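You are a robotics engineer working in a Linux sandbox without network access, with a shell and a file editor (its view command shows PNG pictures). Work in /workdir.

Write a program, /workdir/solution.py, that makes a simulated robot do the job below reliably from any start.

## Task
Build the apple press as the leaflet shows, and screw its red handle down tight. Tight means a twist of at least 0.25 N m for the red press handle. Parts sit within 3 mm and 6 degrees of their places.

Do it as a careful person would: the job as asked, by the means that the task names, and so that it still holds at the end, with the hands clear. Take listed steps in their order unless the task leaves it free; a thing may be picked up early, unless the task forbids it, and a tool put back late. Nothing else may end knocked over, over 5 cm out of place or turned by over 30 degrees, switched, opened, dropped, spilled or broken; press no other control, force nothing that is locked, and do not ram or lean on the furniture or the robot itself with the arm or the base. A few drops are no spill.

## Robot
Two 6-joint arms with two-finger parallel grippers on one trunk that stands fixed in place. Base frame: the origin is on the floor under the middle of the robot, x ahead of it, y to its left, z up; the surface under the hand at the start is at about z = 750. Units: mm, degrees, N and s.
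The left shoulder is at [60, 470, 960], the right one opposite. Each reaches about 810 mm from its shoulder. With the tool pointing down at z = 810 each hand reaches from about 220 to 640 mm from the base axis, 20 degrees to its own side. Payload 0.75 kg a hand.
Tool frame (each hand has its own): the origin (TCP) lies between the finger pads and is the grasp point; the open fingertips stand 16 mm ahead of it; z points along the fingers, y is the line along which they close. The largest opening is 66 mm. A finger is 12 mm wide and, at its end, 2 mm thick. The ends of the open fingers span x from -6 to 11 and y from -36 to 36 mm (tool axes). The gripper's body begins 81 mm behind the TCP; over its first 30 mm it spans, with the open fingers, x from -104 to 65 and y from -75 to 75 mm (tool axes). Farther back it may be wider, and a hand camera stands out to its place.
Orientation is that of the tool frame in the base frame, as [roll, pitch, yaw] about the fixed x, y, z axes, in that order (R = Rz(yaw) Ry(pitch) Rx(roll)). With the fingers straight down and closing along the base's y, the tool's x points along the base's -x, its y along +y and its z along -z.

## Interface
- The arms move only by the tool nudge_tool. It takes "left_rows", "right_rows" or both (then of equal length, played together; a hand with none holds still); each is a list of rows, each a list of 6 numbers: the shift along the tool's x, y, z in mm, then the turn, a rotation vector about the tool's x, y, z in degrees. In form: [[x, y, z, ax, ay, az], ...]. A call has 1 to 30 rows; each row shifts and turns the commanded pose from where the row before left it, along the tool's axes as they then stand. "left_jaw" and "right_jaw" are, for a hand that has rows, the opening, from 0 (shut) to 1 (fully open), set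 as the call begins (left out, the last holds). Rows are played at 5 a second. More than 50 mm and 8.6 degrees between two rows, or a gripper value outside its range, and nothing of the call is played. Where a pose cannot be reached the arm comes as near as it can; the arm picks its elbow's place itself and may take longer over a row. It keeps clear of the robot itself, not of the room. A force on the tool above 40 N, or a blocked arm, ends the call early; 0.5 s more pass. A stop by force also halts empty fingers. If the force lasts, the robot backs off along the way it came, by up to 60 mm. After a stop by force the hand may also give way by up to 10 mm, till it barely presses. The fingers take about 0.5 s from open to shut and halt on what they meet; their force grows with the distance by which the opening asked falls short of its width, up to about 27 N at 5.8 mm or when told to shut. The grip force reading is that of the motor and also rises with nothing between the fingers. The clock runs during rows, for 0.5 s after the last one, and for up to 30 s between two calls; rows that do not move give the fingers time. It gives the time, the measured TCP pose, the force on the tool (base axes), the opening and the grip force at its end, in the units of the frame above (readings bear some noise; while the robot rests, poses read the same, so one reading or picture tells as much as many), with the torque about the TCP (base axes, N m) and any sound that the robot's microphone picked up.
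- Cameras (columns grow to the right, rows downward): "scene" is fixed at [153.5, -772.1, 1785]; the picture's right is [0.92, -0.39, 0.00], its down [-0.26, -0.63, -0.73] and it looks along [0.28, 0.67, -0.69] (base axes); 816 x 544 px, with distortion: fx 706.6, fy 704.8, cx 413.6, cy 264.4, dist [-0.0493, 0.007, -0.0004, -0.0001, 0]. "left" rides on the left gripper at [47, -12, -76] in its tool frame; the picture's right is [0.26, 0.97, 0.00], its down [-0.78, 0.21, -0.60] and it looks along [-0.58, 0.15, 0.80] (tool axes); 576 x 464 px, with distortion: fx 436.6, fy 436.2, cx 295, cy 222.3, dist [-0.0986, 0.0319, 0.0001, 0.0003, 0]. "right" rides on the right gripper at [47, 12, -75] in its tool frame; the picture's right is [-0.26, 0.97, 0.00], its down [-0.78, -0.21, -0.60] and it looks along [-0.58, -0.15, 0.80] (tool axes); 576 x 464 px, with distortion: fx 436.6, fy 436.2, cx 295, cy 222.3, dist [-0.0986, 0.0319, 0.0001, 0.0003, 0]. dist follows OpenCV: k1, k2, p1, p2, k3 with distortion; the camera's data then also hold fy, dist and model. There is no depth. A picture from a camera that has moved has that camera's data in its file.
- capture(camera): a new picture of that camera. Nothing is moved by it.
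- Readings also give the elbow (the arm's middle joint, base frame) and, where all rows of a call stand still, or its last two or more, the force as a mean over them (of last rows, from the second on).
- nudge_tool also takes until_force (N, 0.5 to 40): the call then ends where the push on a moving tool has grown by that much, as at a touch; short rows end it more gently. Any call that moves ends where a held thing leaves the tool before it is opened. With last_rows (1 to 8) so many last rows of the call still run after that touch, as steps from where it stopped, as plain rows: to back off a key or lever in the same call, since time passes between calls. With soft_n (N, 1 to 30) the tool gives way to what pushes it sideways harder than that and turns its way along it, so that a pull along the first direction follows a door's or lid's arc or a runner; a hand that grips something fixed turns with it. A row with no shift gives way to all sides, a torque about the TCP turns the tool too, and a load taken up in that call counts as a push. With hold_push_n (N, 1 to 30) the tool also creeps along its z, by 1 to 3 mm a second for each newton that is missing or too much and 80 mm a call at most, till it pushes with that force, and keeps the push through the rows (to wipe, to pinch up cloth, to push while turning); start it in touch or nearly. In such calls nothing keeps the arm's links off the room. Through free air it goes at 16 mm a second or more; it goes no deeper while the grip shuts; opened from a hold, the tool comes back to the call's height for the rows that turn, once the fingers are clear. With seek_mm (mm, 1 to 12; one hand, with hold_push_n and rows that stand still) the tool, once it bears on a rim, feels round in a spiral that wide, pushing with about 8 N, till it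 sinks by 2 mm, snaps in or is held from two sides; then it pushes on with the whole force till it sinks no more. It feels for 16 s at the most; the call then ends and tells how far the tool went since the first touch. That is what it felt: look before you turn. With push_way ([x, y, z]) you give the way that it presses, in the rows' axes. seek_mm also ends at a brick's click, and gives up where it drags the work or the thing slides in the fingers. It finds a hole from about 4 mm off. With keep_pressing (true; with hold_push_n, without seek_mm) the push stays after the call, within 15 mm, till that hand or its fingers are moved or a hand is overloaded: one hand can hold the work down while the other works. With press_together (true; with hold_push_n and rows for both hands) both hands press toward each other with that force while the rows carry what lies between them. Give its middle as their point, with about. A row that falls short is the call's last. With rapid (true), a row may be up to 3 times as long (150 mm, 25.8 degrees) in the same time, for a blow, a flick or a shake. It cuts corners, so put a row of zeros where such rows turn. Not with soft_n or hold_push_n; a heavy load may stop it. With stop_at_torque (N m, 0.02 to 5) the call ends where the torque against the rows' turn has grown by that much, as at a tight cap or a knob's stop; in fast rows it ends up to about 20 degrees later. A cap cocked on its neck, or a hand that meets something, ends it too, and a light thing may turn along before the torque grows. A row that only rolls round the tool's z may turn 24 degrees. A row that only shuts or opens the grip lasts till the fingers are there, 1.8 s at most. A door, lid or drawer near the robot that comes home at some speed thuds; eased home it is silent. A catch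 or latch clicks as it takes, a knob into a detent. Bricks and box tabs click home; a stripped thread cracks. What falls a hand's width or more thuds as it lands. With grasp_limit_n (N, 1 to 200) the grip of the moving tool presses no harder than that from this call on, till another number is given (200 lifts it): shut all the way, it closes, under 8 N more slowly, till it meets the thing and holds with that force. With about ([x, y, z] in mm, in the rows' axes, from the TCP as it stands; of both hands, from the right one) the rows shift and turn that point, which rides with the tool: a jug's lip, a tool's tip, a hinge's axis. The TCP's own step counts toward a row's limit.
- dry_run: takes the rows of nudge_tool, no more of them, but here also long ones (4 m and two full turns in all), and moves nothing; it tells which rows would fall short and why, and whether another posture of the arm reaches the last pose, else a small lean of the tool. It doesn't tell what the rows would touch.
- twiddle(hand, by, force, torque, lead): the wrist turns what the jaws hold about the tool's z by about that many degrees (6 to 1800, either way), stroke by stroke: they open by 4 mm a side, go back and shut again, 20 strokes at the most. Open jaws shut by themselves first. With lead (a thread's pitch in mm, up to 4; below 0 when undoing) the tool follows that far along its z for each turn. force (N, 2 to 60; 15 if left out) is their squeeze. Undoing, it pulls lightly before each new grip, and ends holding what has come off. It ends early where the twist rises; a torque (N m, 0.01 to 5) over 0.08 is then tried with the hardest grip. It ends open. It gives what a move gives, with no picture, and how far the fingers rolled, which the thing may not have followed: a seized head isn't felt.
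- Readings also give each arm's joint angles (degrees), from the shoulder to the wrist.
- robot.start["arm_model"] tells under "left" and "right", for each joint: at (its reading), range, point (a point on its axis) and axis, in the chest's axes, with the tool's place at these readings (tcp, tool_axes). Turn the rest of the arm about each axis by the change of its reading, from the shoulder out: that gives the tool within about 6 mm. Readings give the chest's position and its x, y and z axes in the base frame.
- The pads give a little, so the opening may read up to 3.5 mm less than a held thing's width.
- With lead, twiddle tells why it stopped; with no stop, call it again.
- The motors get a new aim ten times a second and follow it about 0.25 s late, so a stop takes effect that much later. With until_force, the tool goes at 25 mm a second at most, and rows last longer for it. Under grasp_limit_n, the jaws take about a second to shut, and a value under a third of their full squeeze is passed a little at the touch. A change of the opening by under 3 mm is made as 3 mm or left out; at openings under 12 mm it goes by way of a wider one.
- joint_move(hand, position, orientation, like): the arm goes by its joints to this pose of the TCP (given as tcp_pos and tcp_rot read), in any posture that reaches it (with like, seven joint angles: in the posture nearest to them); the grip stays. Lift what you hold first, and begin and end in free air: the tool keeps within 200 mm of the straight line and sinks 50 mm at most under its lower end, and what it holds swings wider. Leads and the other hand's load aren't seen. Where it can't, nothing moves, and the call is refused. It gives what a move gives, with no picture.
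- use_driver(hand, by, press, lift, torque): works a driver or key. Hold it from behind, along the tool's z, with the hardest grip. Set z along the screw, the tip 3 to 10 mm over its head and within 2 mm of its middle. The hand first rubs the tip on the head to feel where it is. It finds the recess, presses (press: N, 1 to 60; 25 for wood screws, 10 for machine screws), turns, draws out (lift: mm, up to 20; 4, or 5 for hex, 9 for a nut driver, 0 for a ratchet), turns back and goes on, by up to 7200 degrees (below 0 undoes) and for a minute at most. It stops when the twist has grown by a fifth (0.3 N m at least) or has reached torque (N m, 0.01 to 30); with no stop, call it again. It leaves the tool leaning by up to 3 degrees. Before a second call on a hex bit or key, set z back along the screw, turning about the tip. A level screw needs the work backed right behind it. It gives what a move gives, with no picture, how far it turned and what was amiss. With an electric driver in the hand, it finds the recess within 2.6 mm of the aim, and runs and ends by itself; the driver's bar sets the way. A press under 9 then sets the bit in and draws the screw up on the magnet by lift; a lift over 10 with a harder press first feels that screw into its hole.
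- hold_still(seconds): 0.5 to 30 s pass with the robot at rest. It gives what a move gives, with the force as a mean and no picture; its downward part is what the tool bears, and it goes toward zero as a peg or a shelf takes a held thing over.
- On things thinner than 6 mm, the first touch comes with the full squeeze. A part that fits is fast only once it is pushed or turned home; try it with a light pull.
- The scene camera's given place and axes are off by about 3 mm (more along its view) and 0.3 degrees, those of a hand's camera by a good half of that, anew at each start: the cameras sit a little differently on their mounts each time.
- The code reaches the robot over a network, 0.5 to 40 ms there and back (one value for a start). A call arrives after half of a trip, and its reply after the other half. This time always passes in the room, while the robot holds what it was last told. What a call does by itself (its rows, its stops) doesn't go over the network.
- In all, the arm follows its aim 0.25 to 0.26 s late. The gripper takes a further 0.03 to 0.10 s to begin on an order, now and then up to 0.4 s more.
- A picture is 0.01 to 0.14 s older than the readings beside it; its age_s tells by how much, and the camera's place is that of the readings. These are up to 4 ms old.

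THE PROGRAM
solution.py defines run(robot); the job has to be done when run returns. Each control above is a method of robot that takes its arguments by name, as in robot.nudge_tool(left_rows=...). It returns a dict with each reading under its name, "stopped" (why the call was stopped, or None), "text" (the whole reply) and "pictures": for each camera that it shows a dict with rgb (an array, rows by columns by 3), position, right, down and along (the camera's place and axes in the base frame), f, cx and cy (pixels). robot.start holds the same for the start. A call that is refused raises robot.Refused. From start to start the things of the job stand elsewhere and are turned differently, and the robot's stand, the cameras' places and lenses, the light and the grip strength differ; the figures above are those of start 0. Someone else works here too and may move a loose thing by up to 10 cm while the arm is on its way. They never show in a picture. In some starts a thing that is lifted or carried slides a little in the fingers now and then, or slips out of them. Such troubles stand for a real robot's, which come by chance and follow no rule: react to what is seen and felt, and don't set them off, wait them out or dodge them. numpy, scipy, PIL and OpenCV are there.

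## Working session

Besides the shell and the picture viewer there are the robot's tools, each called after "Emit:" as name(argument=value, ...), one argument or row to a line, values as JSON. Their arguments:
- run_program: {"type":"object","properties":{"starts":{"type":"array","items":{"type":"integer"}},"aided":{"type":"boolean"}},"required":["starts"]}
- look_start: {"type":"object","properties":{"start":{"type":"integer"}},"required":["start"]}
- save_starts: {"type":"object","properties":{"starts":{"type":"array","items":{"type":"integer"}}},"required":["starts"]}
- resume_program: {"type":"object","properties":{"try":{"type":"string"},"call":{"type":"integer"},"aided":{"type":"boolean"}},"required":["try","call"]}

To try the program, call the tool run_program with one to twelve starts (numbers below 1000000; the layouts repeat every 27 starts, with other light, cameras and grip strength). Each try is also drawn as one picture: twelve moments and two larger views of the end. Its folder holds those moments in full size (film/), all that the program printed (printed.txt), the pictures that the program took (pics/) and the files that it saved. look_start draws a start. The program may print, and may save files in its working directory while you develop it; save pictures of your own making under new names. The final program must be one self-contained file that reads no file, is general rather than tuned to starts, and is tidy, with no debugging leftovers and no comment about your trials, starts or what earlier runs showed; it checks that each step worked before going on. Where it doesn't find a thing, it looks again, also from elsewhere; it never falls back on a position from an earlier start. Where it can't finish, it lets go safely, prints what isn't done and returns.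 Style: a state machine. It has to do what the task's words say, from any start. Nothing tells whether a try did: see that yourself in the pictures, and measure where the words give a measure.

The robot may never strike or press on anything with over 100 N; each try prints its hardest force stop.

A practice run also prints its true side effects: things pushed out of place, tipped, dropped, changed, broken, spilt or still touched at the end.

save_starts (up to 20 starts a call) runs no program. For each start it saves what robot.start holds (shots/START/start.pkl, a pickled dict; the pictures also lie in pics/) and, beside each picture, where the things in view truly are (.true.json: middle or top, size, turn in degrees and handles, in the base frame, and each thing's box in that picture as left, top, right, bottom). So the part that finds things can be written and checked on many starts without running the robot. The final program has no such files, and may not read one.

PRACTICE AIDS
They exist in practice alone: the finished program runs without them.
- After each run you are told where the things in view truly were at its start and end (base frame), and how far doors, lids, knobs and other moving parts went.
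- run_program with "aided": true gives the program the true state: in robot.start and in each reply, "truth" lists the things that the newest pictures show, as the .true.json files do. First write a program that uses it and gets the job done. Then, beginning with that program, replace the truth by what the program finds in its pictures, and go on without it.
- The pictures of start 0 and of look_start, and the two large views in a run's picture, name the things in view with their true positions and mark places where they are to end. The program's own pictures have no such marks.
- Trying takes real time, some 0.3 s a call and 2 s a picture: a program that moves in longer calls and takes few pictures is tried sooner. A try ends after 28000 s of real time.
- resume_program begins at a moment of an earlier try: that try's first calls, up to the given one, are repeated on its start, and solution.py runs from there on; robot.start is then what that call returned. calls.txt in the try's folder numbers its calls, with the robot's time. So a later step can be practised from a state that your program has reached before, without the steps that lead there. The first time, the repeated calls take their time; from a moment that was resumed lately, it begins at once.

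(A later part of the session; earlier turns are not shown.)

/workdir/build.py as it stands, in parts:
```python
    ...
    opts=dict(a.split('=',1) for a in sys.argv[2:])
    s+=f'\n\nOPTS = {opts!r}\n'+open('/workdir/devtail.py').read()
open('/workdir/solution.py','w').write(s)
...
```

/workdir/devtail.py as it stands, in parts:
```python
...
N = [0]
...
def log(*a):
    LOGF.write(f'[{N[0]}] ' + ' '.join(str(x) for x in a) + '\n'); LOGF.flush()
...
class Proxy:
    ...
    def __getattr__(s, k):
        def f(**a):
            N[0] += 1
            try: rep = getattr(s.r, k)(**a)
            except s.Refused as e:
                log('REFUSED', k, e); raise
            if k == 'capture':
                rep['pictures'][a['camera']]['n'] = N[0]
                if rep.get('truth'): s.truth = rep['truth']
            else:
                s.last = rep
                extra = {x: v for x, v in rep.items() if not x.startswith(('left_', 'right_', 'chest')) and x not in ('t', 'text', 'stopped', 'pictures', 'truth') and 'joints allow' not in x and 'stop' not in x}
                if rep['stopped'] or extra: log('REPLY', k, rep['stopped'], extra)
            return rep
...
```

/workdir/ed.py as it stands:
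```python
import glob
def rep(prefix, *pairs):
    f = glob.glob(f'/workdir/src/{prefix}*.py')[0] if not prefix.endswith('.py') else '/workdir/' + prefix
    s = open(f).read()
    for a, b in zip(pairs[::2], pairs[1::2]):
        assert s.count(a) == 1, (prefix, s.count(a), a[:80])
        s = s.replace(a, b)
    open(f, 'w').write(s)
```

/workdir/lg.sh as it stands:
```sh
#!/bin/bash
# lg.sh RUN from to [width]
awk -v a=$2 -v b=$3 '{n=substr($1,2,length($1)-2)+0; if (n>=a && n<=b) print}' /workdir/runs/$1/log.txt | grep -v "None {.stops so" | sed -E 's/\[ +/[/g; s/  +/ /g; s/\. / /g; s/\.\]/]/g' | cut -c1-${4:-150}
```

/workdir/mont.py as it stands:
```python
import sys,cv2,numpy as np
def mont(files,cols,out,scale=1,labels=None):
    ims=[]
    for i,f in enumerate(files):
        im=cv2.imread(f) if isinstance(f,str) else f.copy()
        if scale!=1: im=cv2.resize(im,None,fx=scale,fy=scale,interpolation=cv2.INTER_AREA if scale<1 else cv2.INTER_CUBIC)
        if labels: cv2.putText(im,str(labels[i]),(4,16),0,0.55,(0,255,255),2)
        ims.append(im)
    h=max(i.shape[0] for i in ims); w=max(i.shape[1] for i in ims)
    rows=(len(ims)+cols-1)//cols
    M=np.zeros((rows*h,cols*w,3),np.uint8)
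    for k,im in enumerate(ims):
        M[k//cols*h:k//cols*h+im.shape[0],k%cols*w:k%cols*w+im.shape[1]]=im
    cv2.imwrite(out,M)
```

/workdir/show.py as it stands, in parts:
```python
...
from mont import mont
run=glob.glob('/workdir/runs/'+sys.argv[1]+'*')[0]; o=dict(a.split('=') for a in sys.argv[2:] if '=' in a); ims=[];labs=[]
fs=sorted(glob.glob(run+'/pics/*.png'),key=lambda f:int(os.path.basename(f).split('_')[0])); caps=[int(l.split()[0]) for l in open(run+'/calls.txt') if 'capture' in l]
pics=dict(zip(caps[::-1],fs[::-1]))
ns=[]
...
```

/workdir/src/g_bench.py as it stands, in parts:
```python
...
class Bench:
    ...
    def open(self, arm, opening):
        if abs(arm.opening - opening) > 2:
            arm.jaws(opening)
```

Emit:
resume_program(
  try="015_start15",
  call=55,
)

```text
start 15: the program ran to its end; ended at 149 s after 25 calls; force stops 4, the hardest at 40 N; side effects: none; picture: runs/017_start15/film.png
truly, at the start (base frame, mm): steel juice pan middle [708.0, 339.0, 772.0], turned 85.0 degrees; black slotted floor middle [430.0, 561.0, 775.0], turned -107.0 degrees; beech stave middle [413.0, -22.0, 807.0], turned 0.0 degrees; beech stave middle [413.0, -67.0, 807.0], turned 0.0 degrees; beech stave middle [413.0, -112.0, 807.0], turned 0.0 degrees; beech stave middle [413.0, -157.0, 807.0], turned 0.0 degrees; beech stave middle [413.0, -202.0, 807.0], turned 0.0 degrees; beech stave middle [413.0, -247.0, 807.0], turned 0.0 degrees; beech stave middle [468.0, -22.0, 807.0], turned 0.0 degrees; beech stave middle [468.0, -67.0, 807.0], turned 0.0 degrees; beech stave middle [468.0, -112.0, 807.0], turned 0.0 degrees; beech stave middle [468.0, -157.0, 807.0], turned 0.0 degrees; beech stave middle [468.0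, -202.0, 807.0], turned 0.0 degrees; beech stave middle [468.0, -247.0, 807.0], turned 0.0 degrees; steel hoop middle [630.0, -119.0, 771.0], turned -118.0 degrees; green press piston middle [587.0, -277.0, 803.0], turned -108.0 degrees
truly, at the end (base frame, mm): steel juice pan middle [707.0, 336.0, 772.0], turned 84.0 degrees; black slotted floor middle [430.0, 561.0, 775.0], turned -107.0 degrees; beech stave middle [413.0, -22.0, 807.0], turned 0.0 degrees; beech stave middle [413.0, -67.0, 807.0], turned 0.0 degrees; beech stave middle [413.0, -112.0, 807.0], turned 0.0 degrees; beech stave middle [413.0, -157.0, 807.0], turned 0.0 degrees; beech stave middle [413.0, -202.0, 807.0], turned 0.0 degrees; beech stave middle [413.0, -247.0, 807.0], turned 0.0 degrees; beech stave middle [468.0, -22.0, 807.0], turned 0.0 degrees; beech stave middle [468.0, -67.0, 807.0], turned 0.0 degrees; beech stave middle [468.0, -112.0, 807.0], turned 0.0 degrees; beech stave middle [468.0, -157.0, 807.0], turned 0.0 degrees; beech stave middle [468.0, -202.0, 807.0], turned 0.0 degrees; beech stave middle [468.0, -247.0, 807.0], turned 0.0 degrees; steel hoop middle [630.0, -119.0, 771.0], turned -118.0 degrees; green press piston middle [587.0, -277.0, 803.0], turned -108.0 degrees
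rows 12 [0, -12, 0, 0, 0, 0] -> [-11.7   0.6] 3.0 None
rows 8 [0, 0, 0, 0, 0, 0] -> [-0.   0.2] 2.1 None
rows 6 [0, -12, 0, 0, 0, 0] -> [-11.8  -0.4] 1.9 None
rows 8 [0, 0, 0, 0, 0, 0] -> [0. 0.] 2.2 None
rows 4 [0, -12, 0, 0, 0, 0] -> [-12.2   0.3] 1.6 None
rows 8 [0, 0, 0, 0, 0, 0] -> [ 0.3 -0.3] 2.1 None
rows 12 [-6, -35, 27, 0, -3, -76] -> [-0.7  7.1] 1.3  row 5 (left hand): the arm was blo
rows 20 [0, 0, 0, 0, 0, 0] -> [-0.1  0.1] 4.5 None
swing [0, -4, 0, 0, 0, 0] -> [-4.7 -0. ] 0.8 None
swing [0, -16, 0, 0, 0, 0] -> [-16.   -0.5] 1.0 None
swing [0, -4, 0, 0, 0, 0] -> [-4.1  0.2] 0.9 None
swing [0, -35, 0, 0, 0, 0] -> [-34.7  -0.9] 1.4 None
swing [0, -4, -10, 0, 0, 0] -> [-4.4 -9. ] 1.3 None
swing [0, -35, -10, 0, 0, 0] -> [-10.2  -7.7] 1.3  the force on the tool pa
swing [0, -8, -18, 0, 0, 0] -> [ -7.9 -17.5] 0.9 None
swing [0, -35, -18, 0, 0, 0] -> [-34.5 -19.7] 1.2 None
swing [0, 0, 0, 0, -55, 0] -> [ 0.1 -1.2] 1.8 None
swing [0, -12, -9, 0, -35, 0] -> [-1.  -7.2] 1.3  the force on the tool pa
swing [0, 0, 0, 0, -55, 0] -> [ 0.  -0.2] 1.1 None
swing [0, -30, -9, 0, -55, 0] -> [-0.6  3.1] 1.1  the force on the tool pa
swing [0, 2, -8, 0, -55, 0] -> [ 1.9 -7.5] 0.9 None
swing [0, -30, -9, 0, -55, 0] -> [ 1.8 -2.9] 1.1  the force on the tool pa
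```

```bash
cd /workdir; grep "found" runs/015_start15/log.txt | cut -c1-100; python3 show.py 015_start15 4 119 cols=2 scale=1; echo; ./lg.sh 015_start6 688 722 130;
```

```text
[5]   found s stand n504 s0.85 [585.5 138.1 762.1] yaw 89.9 tilt 0.1
[5]   found s mat n196 s0.84 [534.2 138.6 762.1] yaw -0.0 tilt 0.2
[5]   found s rack n1157 s0.75 [ 438.  -126.2  761.9] yaw -0.2 tilt 0.1
[5]   found s pan n399 s0.79 [692.  348.4 761.9] yaw -5.2 tilt 0.0
[5]   found s floor n598 s0.82 [428.1 569.8 763.2] yaw 73.2 tilt 8.8
[5]   found s hoop n174 s0.99 [ 627.4 -111.4  761.8] yaw -0.8 tilt 0.0
[5]   found s piston n211 s0.88 [ 585.2 -269.7  762. ] yaw 0.2 tilt 0.1
[5]   found s washer n83 s0.94 [465.4 403.2 762. ] yaw -8.1 tilt 0.0
[5]   found s handle n126 s0.88 [486.  285.6 762. ] yaw 66.4 tilt 0.0
[28] REFUSED joint_move it found no way there; nothing moved
[47]   found l pan n425 s0.84 [683.3 344.5 761.7] yaw -4.0 tilt 0.1
[85] REFUSED joint_move it found no way there; nothing moved
[86] REFUSED joint_move it found no way there; nothing moved
[89] REFUSED joint_move it found no way there; nothing moved
[119]   found l floor n460 s0.66 [299.  657.3 779.4] yaw 46.4 tilt 32.6

[688] see l rack n71 s0.74 u3 d240 OK off [0.1 -0.3 0.6 0.1 -0 -0.2] sd [0.5 0.5 0.7 0.3 0.3 0.1]
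[688] found l washer n100 s0.85 [310.1 14.3 756.2] yaw -0.3 tilt 34.6
[688] == plan seated 16 t 945.7
[688] move left washer at [310 14 756] w32 lean 42 merit 3.5 final True to [529 177 909] [-59 49 68 -7 67 -56] [-28 19 100 -30 23 
[688] == approach seated 16 t 945.7
[689] swing l [-59 46 66 -6 73 -56] miss [0.1 -0.1 -0.3 -0.1 0.2 0.5] w65.7
[691] see l rack n133 s0.58 u1 d204 BAD off [-0.2 0.3 0.1 0.1 0 0 ] sd [0.5 0.4 0.6 0.2 0.3 0.2]
[691] see l washer n98 s0.93 u3 d156 OK off [0.8 0.3 0.7 0.4 0.3 -0.6] sd [0.7 0.5 0.7 0.6 0.6 8 ]
[691] == grasp seated 16 t 951.4
[692] jaws l 52.0 -> 52.1
[693] glide l miss [-0.4 1.3 -4.2] [0.4 0.2 0.2] F [1 -1 1] w52.1
[694] glide l miss [0.7 0.2 0.1] [-0.1 -0 0.1] F [1 -1 2] w52.1
[695] jaws l 0.0 -> 30.0
[696] glide l miss [1.2 -0.8 3.3] [-0.3 -0.4 0.1] F [0 -1 -4] w30.0
[696] == carry seated 16 t 958.2
[697] swing l [-50 -27 104 -8 50 -93] miss [0.2 0.2 0.2 -0.8 -0.2 0.4] w30.0
[698] swing l [-28 16 96 -23 30 -147] miss [-0.1 0 -1.2 0.1 0.1 0.3] w30.0
[699] swing r [41 55 47 -91 -28 -63] miss [0.2 0.1 -0.3 -0 -0.1 -0.5] w65.7
[699] == align seated 16 t 965.1
[701] see r pan n153 s0.92 u1 d290 OK off [-0.3 0.3 -0.1 -0.1 0 -0.1] sd [0.6 0.6 0.7 0.3 0.2 0.2]
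[701] see r floor n138 s0.85 u3 d286 OK off [0.2 -0.2 0.4 0.1 0 0.2] sd [0.3 0.5 0.4 0.3 0.2 0.2]
[701] see r washer n75 s0.75 u22 d176 OK off [3 -2.3 -0.1 0.4 -1.2 1.3] sd [1.8 0.8 1.6 1.5 2.8 1.4]
[702] glide l miss [-3.1 0.8 -5.4] [0.3 0.4 0.1] F [1 0 0] w30.0
[703] glide l miss [-2.2 -0.2 -3.2] [0.2 0.6 0 ] F [-4 1 -2] w30.0
[703] == lower seated 16 t 968.2
[704] glide l miss [0.1 -0.3 -1.1] [-0.1 0.2 -0.1] F [0 0 1] w30.0
[705] glide l miss [2.2 0.2 10.6] [-0.4 -1 0.4] push3 F [-3 2 13] w30.0
[706] glide l miss [1.6 -1.7 6.4] [-0.4 -0.8 0.2] F [2 0 1] w30.0
[707] glide l miss [1.3 -2.7 4.5] [-0.4 -0.8 0.4] F [6 -4 -2] w30.0
[707] PRINT lower: the washer is stuck 12 mm over its place
[707] == recover seated 16 t 975.9
[708] glide l miss [-0.9 -0.3 -0.4] [-0 0.1 0.3] F [-1 0 -3] w30.0
[708] == carry seated 16 t 977.6
[709] swing l [-28 16 97 -26 28 -142] miss [0.2 -0.1 -0 0 -0.2 -0.2] w30.0
[710] swing r [38 40 73 -74 -34 -85] miss [0.1 -0.1 -0.1 0.3 0.2 0.1] w65.7
[711] swing r [75 33 87 49 -63 119] miss [-0.2 -0 0.1 -0.7 -0.1 0.4] w65.7
[712] swing r [75 40 89 46 -69 127] miss [0.1 0.1 -0.1 0.1 -0.2 0.2] w65.7
[712] == align seated 16 t 985.0
[714] see r pan n267 s0.88 u1 d377 OK off [0.5 -0.3 0 0 -0.1 -0.1] sd [0.8 0.7 0.8 0.2 0.2 0.3]
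[714] see r floor n169 s0.79 u4 d373 OK off [-0.8 -0.2 0.5 -0.1 -0.2 -0.2] sd [0.7 0.4 0.4 0.2 0.2 0.2]
[714] see r stand n76 s0.65 u7 d400 OK off [1.4 0.5 -1 0 -0.1 0.1] sd [0.8 0.5 0.4 0.2 0.2 0.2]
[714] see r washer n68 s0.35 u15 d297 BAD off [3.6 1.3 -2.4 4.4 -4.1 -1.8] sd [1.8 1 1.7 1.5 2.9 1.9]
[714] see r washer n30 s0.71 u28 d290 OK off [14.4 2.7 10.4 7.7 -23.2 -3.7] sd [6.6 1.2 5.9 2 10.7 2.2]
[715] glide l miss [0.2 0.5 1.9] [-0.1 -0.3 -0.6] F [1 0 2] w30.0
[715] == lower seated 16 t 988.2
[716] glide l miss [0.6 -0.4 2.7] [-0.2 -0.5 -0.4] F [1 0 0] w30.0
[717] glide l miss [0 0.1 -0 ] [0.1 0.1 -0 ] F [-1 0 0] w30.0
[718] glide l miss [1.2 -2.5 4.8] [-0.1 -0.5 -0 ] push3 F [4 -4 6] w30.4
[719] glide l miss [-1.2 -4.2 7.1] [-0.8 -0.8 0.1] F [4 -2 -2] w30.0
[720] glide l miss [-1.8 -5 5.9] [-0.7 -0.7 -0.3] F [2 -3 -2] w30.0
[720] PRINT lower: the washer is stuck 8 mm over its place
[720] == recover seated 16 t 997.0
[721] glide l miss [-0.5 -1.5 0.7] [-0.4 -0.1 -0.1] F [2 0 -3] w30.0
[721] == carry seated 16 t 999.0
[722] swing l [-29 16 112 -153 17 -14] miss [-0.2 -0 -0.1 -0.5 -0.1 0.6] w30.0Traceback (most recent call last):
  File "/workdir/show.py", line 14, in <module>
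    im=cv2.imread(pics[n]); im=np.clip(im*float(o.get('gain',1.3)),0,255).astype(np.uint8); im=cv2.resize(im,None,fx=S,fy=S,interpolation=cv2.INTER_CUBIC if S>1 else cv2.INTER_AREA)
                  ~~~~^^^
KeyError: 4
```

```bash
cd /workdir; python3 - <<'E'
from ed import rep
rep('show.py', "run=glob.glob('/workdir/runs/'+sys.argv[1]+'*')[0];", "run=sorted(glob.glob('/workdir/runs/'+sys.argv[1]+'*'),key=len)[0];")
E
python3 show.py 015_start15 119 123 cols=2; cp v/a.png v/b.png; python3 show.py 015_start6 688 691 701 714 cols=2 scale=1.3
```

```text
Traceback (most recent call last):
  File "/workdir/show.py", line 14, in <module>
    im=cv2.imread(pics[n]); im=np.clip(im*float(o.get('gain',1.3)),0,255).astype(np.uint8); im=cv2.resize(im,None,fx=S,fy=S,interpolation=cv2.INTER_CUBIC if S>1 else cv2.INTER_AREA)
                  ~~~~^^^
KeyError: 123
```

```bash
cd /workdir; grep -n capture runs/015_start15/calls.txt | tail -3; tail -2 runs/015_start15/calls.txt; grep -c REFUSED runs/015_start6/log.txt; grep -i refus runs/015_start15/calls.txt | head -3; python3 - <<'E'
from ed import rep
rep('devtail.py', "                log('REFUSED', k, e); raise", "                N[0] -= 1; log('REFUSED', k, e); raise")
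s=open('show.py').read()
s=s.replace("pics=dict(zip(caps[::-1],fs[::-1]))","ref=[int(l[1:l.index(']')]) for l in open(run+'/log.txt') if 'REFUSED' in l] if os.path.basename(run)[:3]=='015' else []\nfor r in ref: caps=[c+(c>=r) for c in caps]\npics=dict(zip(caps[::-1],fs[::-1]))")
open('show.py','w').write(s)
E
python3 show.py 015_start15 119 123 cols=2; cp v/a.png v/b.png; python3 show.py 015_start6 688 691 701 714 cols=2 scale=1.3
```

```text
111:111 182.0 s capture
115:115 187.0 s capture
119:119 194.9 s capture
118 194.9 s hold_still
119 194.9 s capture
0
```

View /workdir/v/b.png

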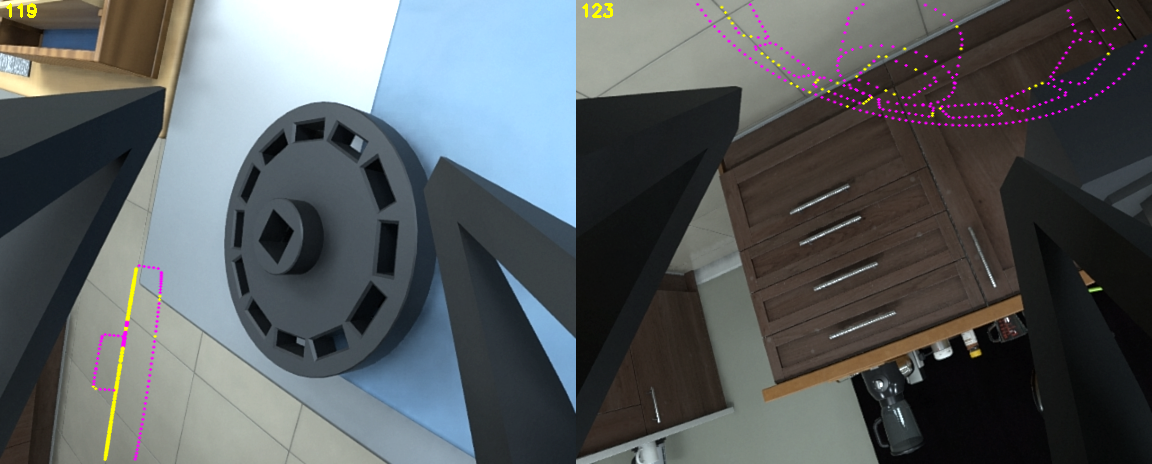

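View /workdir/v/a.png

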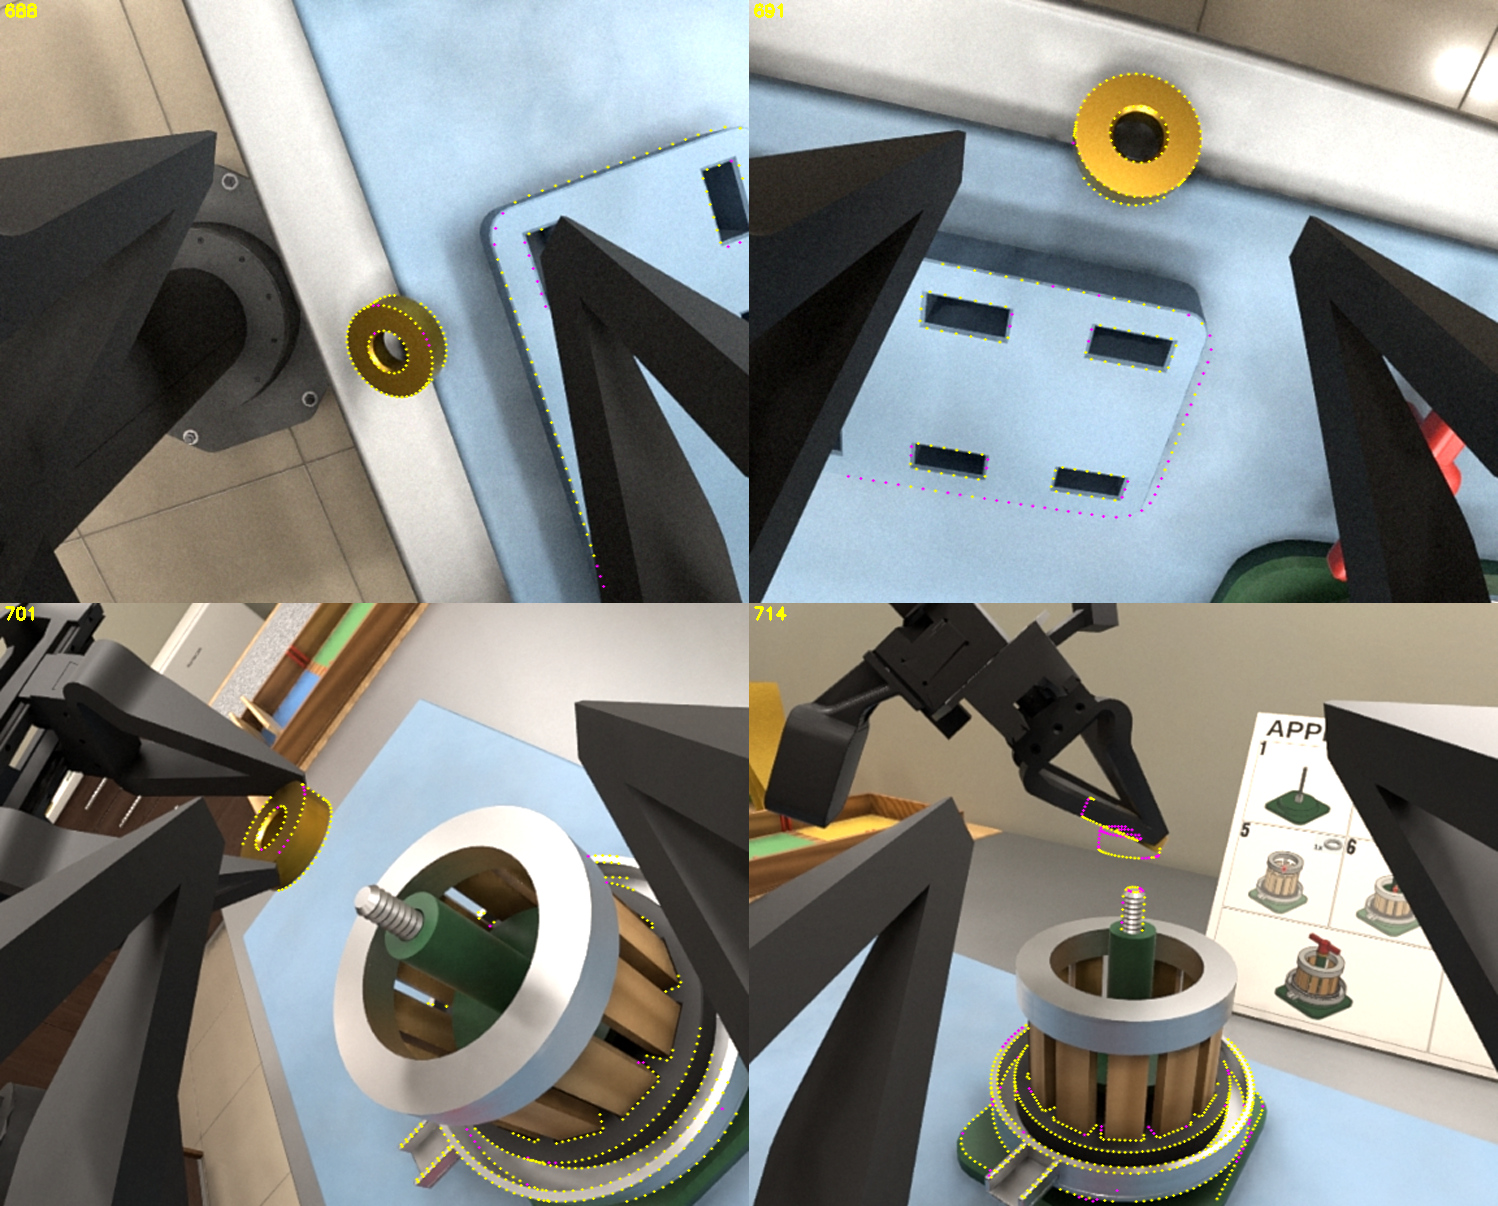

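```bash
cd /workdir; ./lg.sh 015_start3 186 204 130 | grep -v "see r [pfs][alt][noa][ on][rd]* "; echo; ./lg.sh 015_start2 318 327 130; echo;  ./lg.sh 015_start2 667 672 130; echo; ./lg.sh 015_start6 630 639 130; grep -h -B1 -A1 REFUSED runs/015_*/log.txt | grep -c REFUSED
```

```text
[187] see l rack n78 s0.95 u5 d236 OK off [1 0.1 0.6 0.3 -0 -0.1] sd [0.7 0.7 0.7 0.3 0.2 0.3]
[187] see l stave n80 s0.86 u1 d192 OK off [-0.3 0.6 0.2 0.3 -0 0.2] sd [0.5 0.7 0.5 1 0.8 1.2]
[187] == grasp seated 4 t 286.5
[188] jaws l 40.0 -> 39.6
[189] glide l miss [7.9 3.1 -0.4] [-0.1 -0.2 0.7] F [-3 6 0] w39.6
[190] glide l miss [2.7 0.1 1.4] [-0 0 0.3] F [2 -4 -1] w39.6
[191] glide l miss [1.7 1.1 -0.4] [-0 0.1 0.2] F [-4 6 0] w39.6
[192] glide l miss [1.1 0.5 -0.6] [-0.1 0.2 0.3] F [-3 6 1] w39.6
[193] jaws l 0.0 -> 7.0
[194] glide l miss [0.7 -1 2.8] [-0.4 -0.1 0.3] F [0 0 -3] w7.0
[194] == carry seated 4 t 295.8
[195] swing l [-57 6 79 -20 56 40] miss [-0.1 0.2 -0.3 0.4 0.4 -0.4] w7.0
[196] swing l [-27 41 37 -28 87 60] miss [0.4 -0.2 0.6 -0.1 -0.2 0.1] w7.0
[197] swing l [-30 45 41 -28 78 61] miss [-0.5 0 -0.2 -0 0.5 -0 ] w7.0
[198] swing r [35 45 64 57 61 -27] miss [-0.1 -0.2 0 -0.2 -0.1 0.5] w66.0
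[198] == align seated 4 t 303.7
[200] see r pan n131 s0.92 u7 d235 OK off [1.3 -0.7 -0 -0.4 -0.3 0.2] sd [0.7 0.6 0.7 0.3 0.2 0.3]
[200] see r stave n110 s0.89 u2 d194 OK off [-1.6 -1.5 1.2 -0.5 0.8 0 ] sd [1.3 4.1 1.6 2.5 0.7 0.8]
[201] glide l miss [-0.7 -1.2 0.3] [-0.2 0.1 0.1] F [6 -5 0] w6.9
[201] == lower seated 4 t 306.1
[202] glide l miss [0.7 -0 4.8] [0.3 -0.4 -0.1] F [7 -4 0] w6.9
[202] PRINT lower: stuck on the way
[202] == recover seated 4 t 307.6
[203] glide l miss [0.5 -0.3 -2 ] [0.1 -0.1 -0.3] F [-6 3 -1] w6.9
[203] == carry seated 4 t 308.9
[204] swing r [70 26 62 -31 49 155] miss [-0 -0 -0.3 0.4 -0 -0.5] w66.0

[318] swing l [-57 47 41 -18 65 36] miss [-0 0.1 -0.4 0.1 0.1 0.2] w6.8
[319] swing l [-25 18 72 -3 58 6] miss [0.2 -0.2 0.2 -0.2 -0.3 0.5] w6.8
[320] swing l [-25 20 83 -4 45 7] miss [-0.2 0.1 -0.1 0.4 0.2 -0.5] w6.8
[321] REFUSED joint_move it found no way there; nothing moved
[322] swing r [45 -1 110 36 1 52] miss [-0.2 -0.1 0 3.4 0.4 -4.2] w66.0
[323] REFUSED joint_move it found no way there; nothing moved
[324] swing r [53 26 93 24 -24 88] miss [0.1 -0.2 0.2 0.3 0.1 -0.7] w66.0
[325] REFUSED joint_move it found no way there; nothing moved
[325] PRINT carry: it found no way there; nothing moved
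[325] == recover seated 8 t 461.4
[325] == carry seated 8 t 461.4
[326] swing r [61 48 70 36 -34 137] miss [0.1 0.2 -0.2 0.4 -0.4 0.1] w66.0
[326] == align seated 8 t 463.5

[667] swing l [-39 36 56 21 81 108] miss [0.2 0.1 -0 -0.4 0.2 0.4] w30.4
[668] swing r [31 -8 88 77 45 128] miss [0 -0 0.1 0.2 -0.3 -0.2] w65.7
[669] swing r [31 51 41 77 45 128] miss [0.3 0.2 -0.4 -0.3 0 0.6] w65.7
[669] == align seated 16 t 944.2
[671] see r pan n276 s0.87 u1 d395 OK off [-0.3 0.1 -0 -0.1 -0.1 -0.1] sd [0.8 0.8 0.8 0.3 0.2 0.2]
[671] see r floor n206 s0.73 u3 d391 OK off [-0.9 -0.5 0.5 -0 -0.2 -0.1] sd [0.7 0.4 0.6 0.2 0.3 0.2]
[671] see r stand n76 s0.67 u17 d422 OK off [-1.6 1.4 -0.8 0.4 0.5 0.1] sd [0.4 0.8 0.6 0.3 0.2 0.2]
[671] see r washer n62 s0.34 u9 d290 BAD off [-0.8 1.2 -0.8 5.3 -2.7 0.8] sd [1.6 1.2 1.7 2 2.6 1.2]
[671] see r washer n49 s0.45 u9 d289 BAD off [-1.9 1.1 1.9 -4.6 17.3 1.2] sd [5.6 3.4 6.2 5.7 9.3 1.5]
[671] PRINT align: the held washer is not seen
[671] == recover seated 16 t 945.2
[671] == carry seated 16 t 945.2
[672] swing r [38 19 83 39 58 -36] miss [-0 -0.5 0.2 -0 -0.3 0.2] w65.7
[672] == align seated 16 t 949.1

[630] glide r miss [-0.7 0 -2.5] [-0.2 0.4 -0.1] F [2 0 -5] w25.1
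[630] == carry seated 15 t 856.8
[631] swing r [35 42 47 0 90 -122] miss [-0 0 -0 -0 0.3 0.1] w25.1
[632] swing r [54 46 53 0 81 -126] miss [0.9 -0 0.5 0.3 -0.6 0.2] w25.1
[633] swing r [0 -64 156 0 38 0] miss [-0.8 0.2 -0.3 0.3 0.3 -0.8] w25.1
[634] swing l [-36 12 91 -4 46 9] miss [-0.1 0 0.1 0.3 0 -0.3] w23.9
[635] swing l [-87 21 117 90 73 14] miss [-0 -0.1 0 -0.2 0.2 0.3] w23.9
[636] jaws l 66.0 -> 65.7
[636] == align seated 15 t 867.5
[638] see l pan n119 s0.95 u1 d391 OK off [-0.2 0.7 -0.4 0 0.1 -0 ] sd [0.7 0.9 1 0.2 0.3 0.2]
[638] see l rack n384 s0.70 u2 d371 OK off [0 0.5 -0.4 0.1 -0.1 0 ] sd [0.6 0.6 0.7 0.2 0.2 0.2]
[638] see l piston nothing
[638] see l piston nothing
[638] PRINT align: the held piston is not seen
[638] == recover seated 15 t 868.5
[638] == carry seated 15 t 868.5
[639] swing r [54 46 53 0 81 -126] miss [-0.2 0.1 -0.7 -0 0.5 0.2] w25.1
11
```

```bash
cd /workdir; grep -h -E "^\[[0-9]+\]   placed" runs/015_start[1236]/log.txt | wc -l; for r in 1 2 3 6; do grep -E "move|height|placed" runs/015_start$r/log.txt | awk '/move/{n=$4" "$3} /height/{h=$3} /placed/{if (n !~ /stave/) print n, "h", h, $0}' | cut -c1-90; done; python3 show.py 015_start6 638; cp v/a.png v/b.png; python3 show.py 015_start2 671; cp v/a.png v/c.png; python3 show.py 015_start1 452; python3 -c "
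from mont import mont
mont(['v/b.png','v/c.png','v/a.png'],3,'v/a.png')"
```

```text
82
None joint_move h -0.3 [83]   placed [ 0.5  0.   1.1 -0.  -0.1  0.2]
None joint_move h 1.1 [119]   placed [-0.2 -0.2  1.  -0.1  0.  -0. ]
None joint_move h -0.2 [152]   placed [-0.3  0.2  1.  -0.1  0.2 -0.9]
None joint_move h -1.6 [184]   placed [ 0.  -0.1 -0.3  0.7  0.5  0. ]
None joint_move h -0.4 [215]   placed [-0.  -0.1  0.5  0.1  0.   0.2]
None joint_move h -0.3 [246]   placed [-0.4 -0.7  0.4  0.1 -0.1 -0.9]
None joint_move h -0.2 [275]   placed [-0.2 -0.1 -0.7  0.7 -0.8 -0.6]
None joint_move h 1.0 [309]   placed [ 1.4 -0.9  3.5 -0.1  2.3  7.8]
None joint_move h -1.8 [341]   placed [ 0.4 -1.1  1.7  1.3  1.3 -6.4]
None joint_move h 0.1 [373]   placed [ 0.3 -0.8 -0.3  1.1 -0.9  1.4]
None joint_move h -0.6 [403]   placed [-0.5 -2.   0.1  0.  -0.1  0.5]
None joint_move h -0.1 [431]   placed [ 0.3 -0.1  1.8 -0.5  0.9  3.4]
None joint_move h -0.1 [470]   placed [-0.6 -0.4 -0.  -0.5 -1.4  1.6]
None joint_move h -0.6 [503]   placed [ 0.3  0.1  1.7 -0.5  0.1  0.1]
None joint_move h -4.2 [537]   placed [-0.7  0.3 -4.9 -0.1 -0.1 -0. ]
None joint_move h 1.0 [563]   placed [ 0.  -0.6  0.7  0.3 -0.  -0.8]
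None joint_move h 0.5 [595]   placed [-2.   0.5  2.5  0.2  0.4  0.1]
it joint_move h 1.5 [80]   placed [-0.1  0.3  1.3 -0.3 -0.   0.2]
floor left h 1.4 [116]   placed [-1.  -0.1  1.2 -0.   0.5 -0.2]
it carry: h 0.1 [344]   placed [-0.4  0.5  1.6 -1.2 -0.8 -5.7]
hoop left h -4.4 [584]   placed [-1.2  1.2 -4.8  0.1 -0.   0. ]
piston right h -0.7 [616]   placed [-1.4  0.4  0.1  0.4  0.3 -0. ]
piston left h -0.2 [643]   placed [-0.3  0.5 -1.1  0.   0.3  0. ]
washer left h 1.9 [682]   placed [ 0.5  0.7 -0.1 -0.3  0.1  0. ]
pan left h 0.7 [86]   placed [ 0.4  0.3  1.2 -0.1 -0.1 -0.9]
floor left h 0.5 [122]   placed [ 0.2  0.2 -0.1  0.1 -0.3  0.7]
hoop right h -0.2 [698]   placed [ 0.1 -0.1 -0.3 -0.   0.3  0. ]
hoop left h -4.7 [726]   placed [ 1.3  1.  -4.8 -0.   0.  -0. ]
piston right h 0.6 [760]   placed [ 0.4  0.3  1.5  0.6 -0.3 -0.2]
it joint_move h -0.2 [798]   placed [-0.5  1.4  1.4  0.6  0.1  0. ]
washer left h 0.1 [827]   placed [ 0.5  0.6 -0.9  0.1  0.1  0.1]
pan left h 1.7 [83]   placed [ 0.5  0.3  1.2  0.  -0.2 -1.5]
floor left h 0.6 [121]   placed [-0.6 -0.2  0.5 -0.4  0.1  0.2]
hoop left h -5.1 [617]   placed [-1.3  1.8 -4.9 -0.   0.  -0. ]
piston right h 0.2 [653]   placed [-0.4 -0.2  0.5  0.   0.1 -0. ]
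piston left h -0.7 [682]   placed [-0.5 -0.3 -0.8  0.4  0.4 -0.1]
```

```bash
cd /workdir && ls && wc -l src/*.py devtail.py
```

```text
bak
build.py
bundle.py
cal.pkl
dev.py
devtail.py
devv.py
ed.py
ex1.py
ex2.py
ex3.py
ex4.py
exb.py
hk1.py
kin.py
lg.sh
mont.py
pics
plot.py
runs
shots
show.py
solution.py
src
standT.pkl
start0
t1.py
t10.py
t11.py
t12.py
t13.py
t14.py
t15.py
t16.py
t17.py
t18.py
t19.py
t2.py
t20.py
t21.py
t22.py
t3.py
t4.py
t5.py
t6.py
t7.py
t7b.py
t8.py
t9.py
v
  195 src/a_geom.py
  133 src/b_parts.py
  227 src/c_vision.py
  113 src/d_kinematics.py
   73 src/e_belief.py
  204 src/f_arm.py
  283 src/g_bench.py
   93 src/h_find.py
  159 src/i_plan.py
  240 src/j_job.py
    5 src/z_run.py
  122 devtail.py
 1847 total
```

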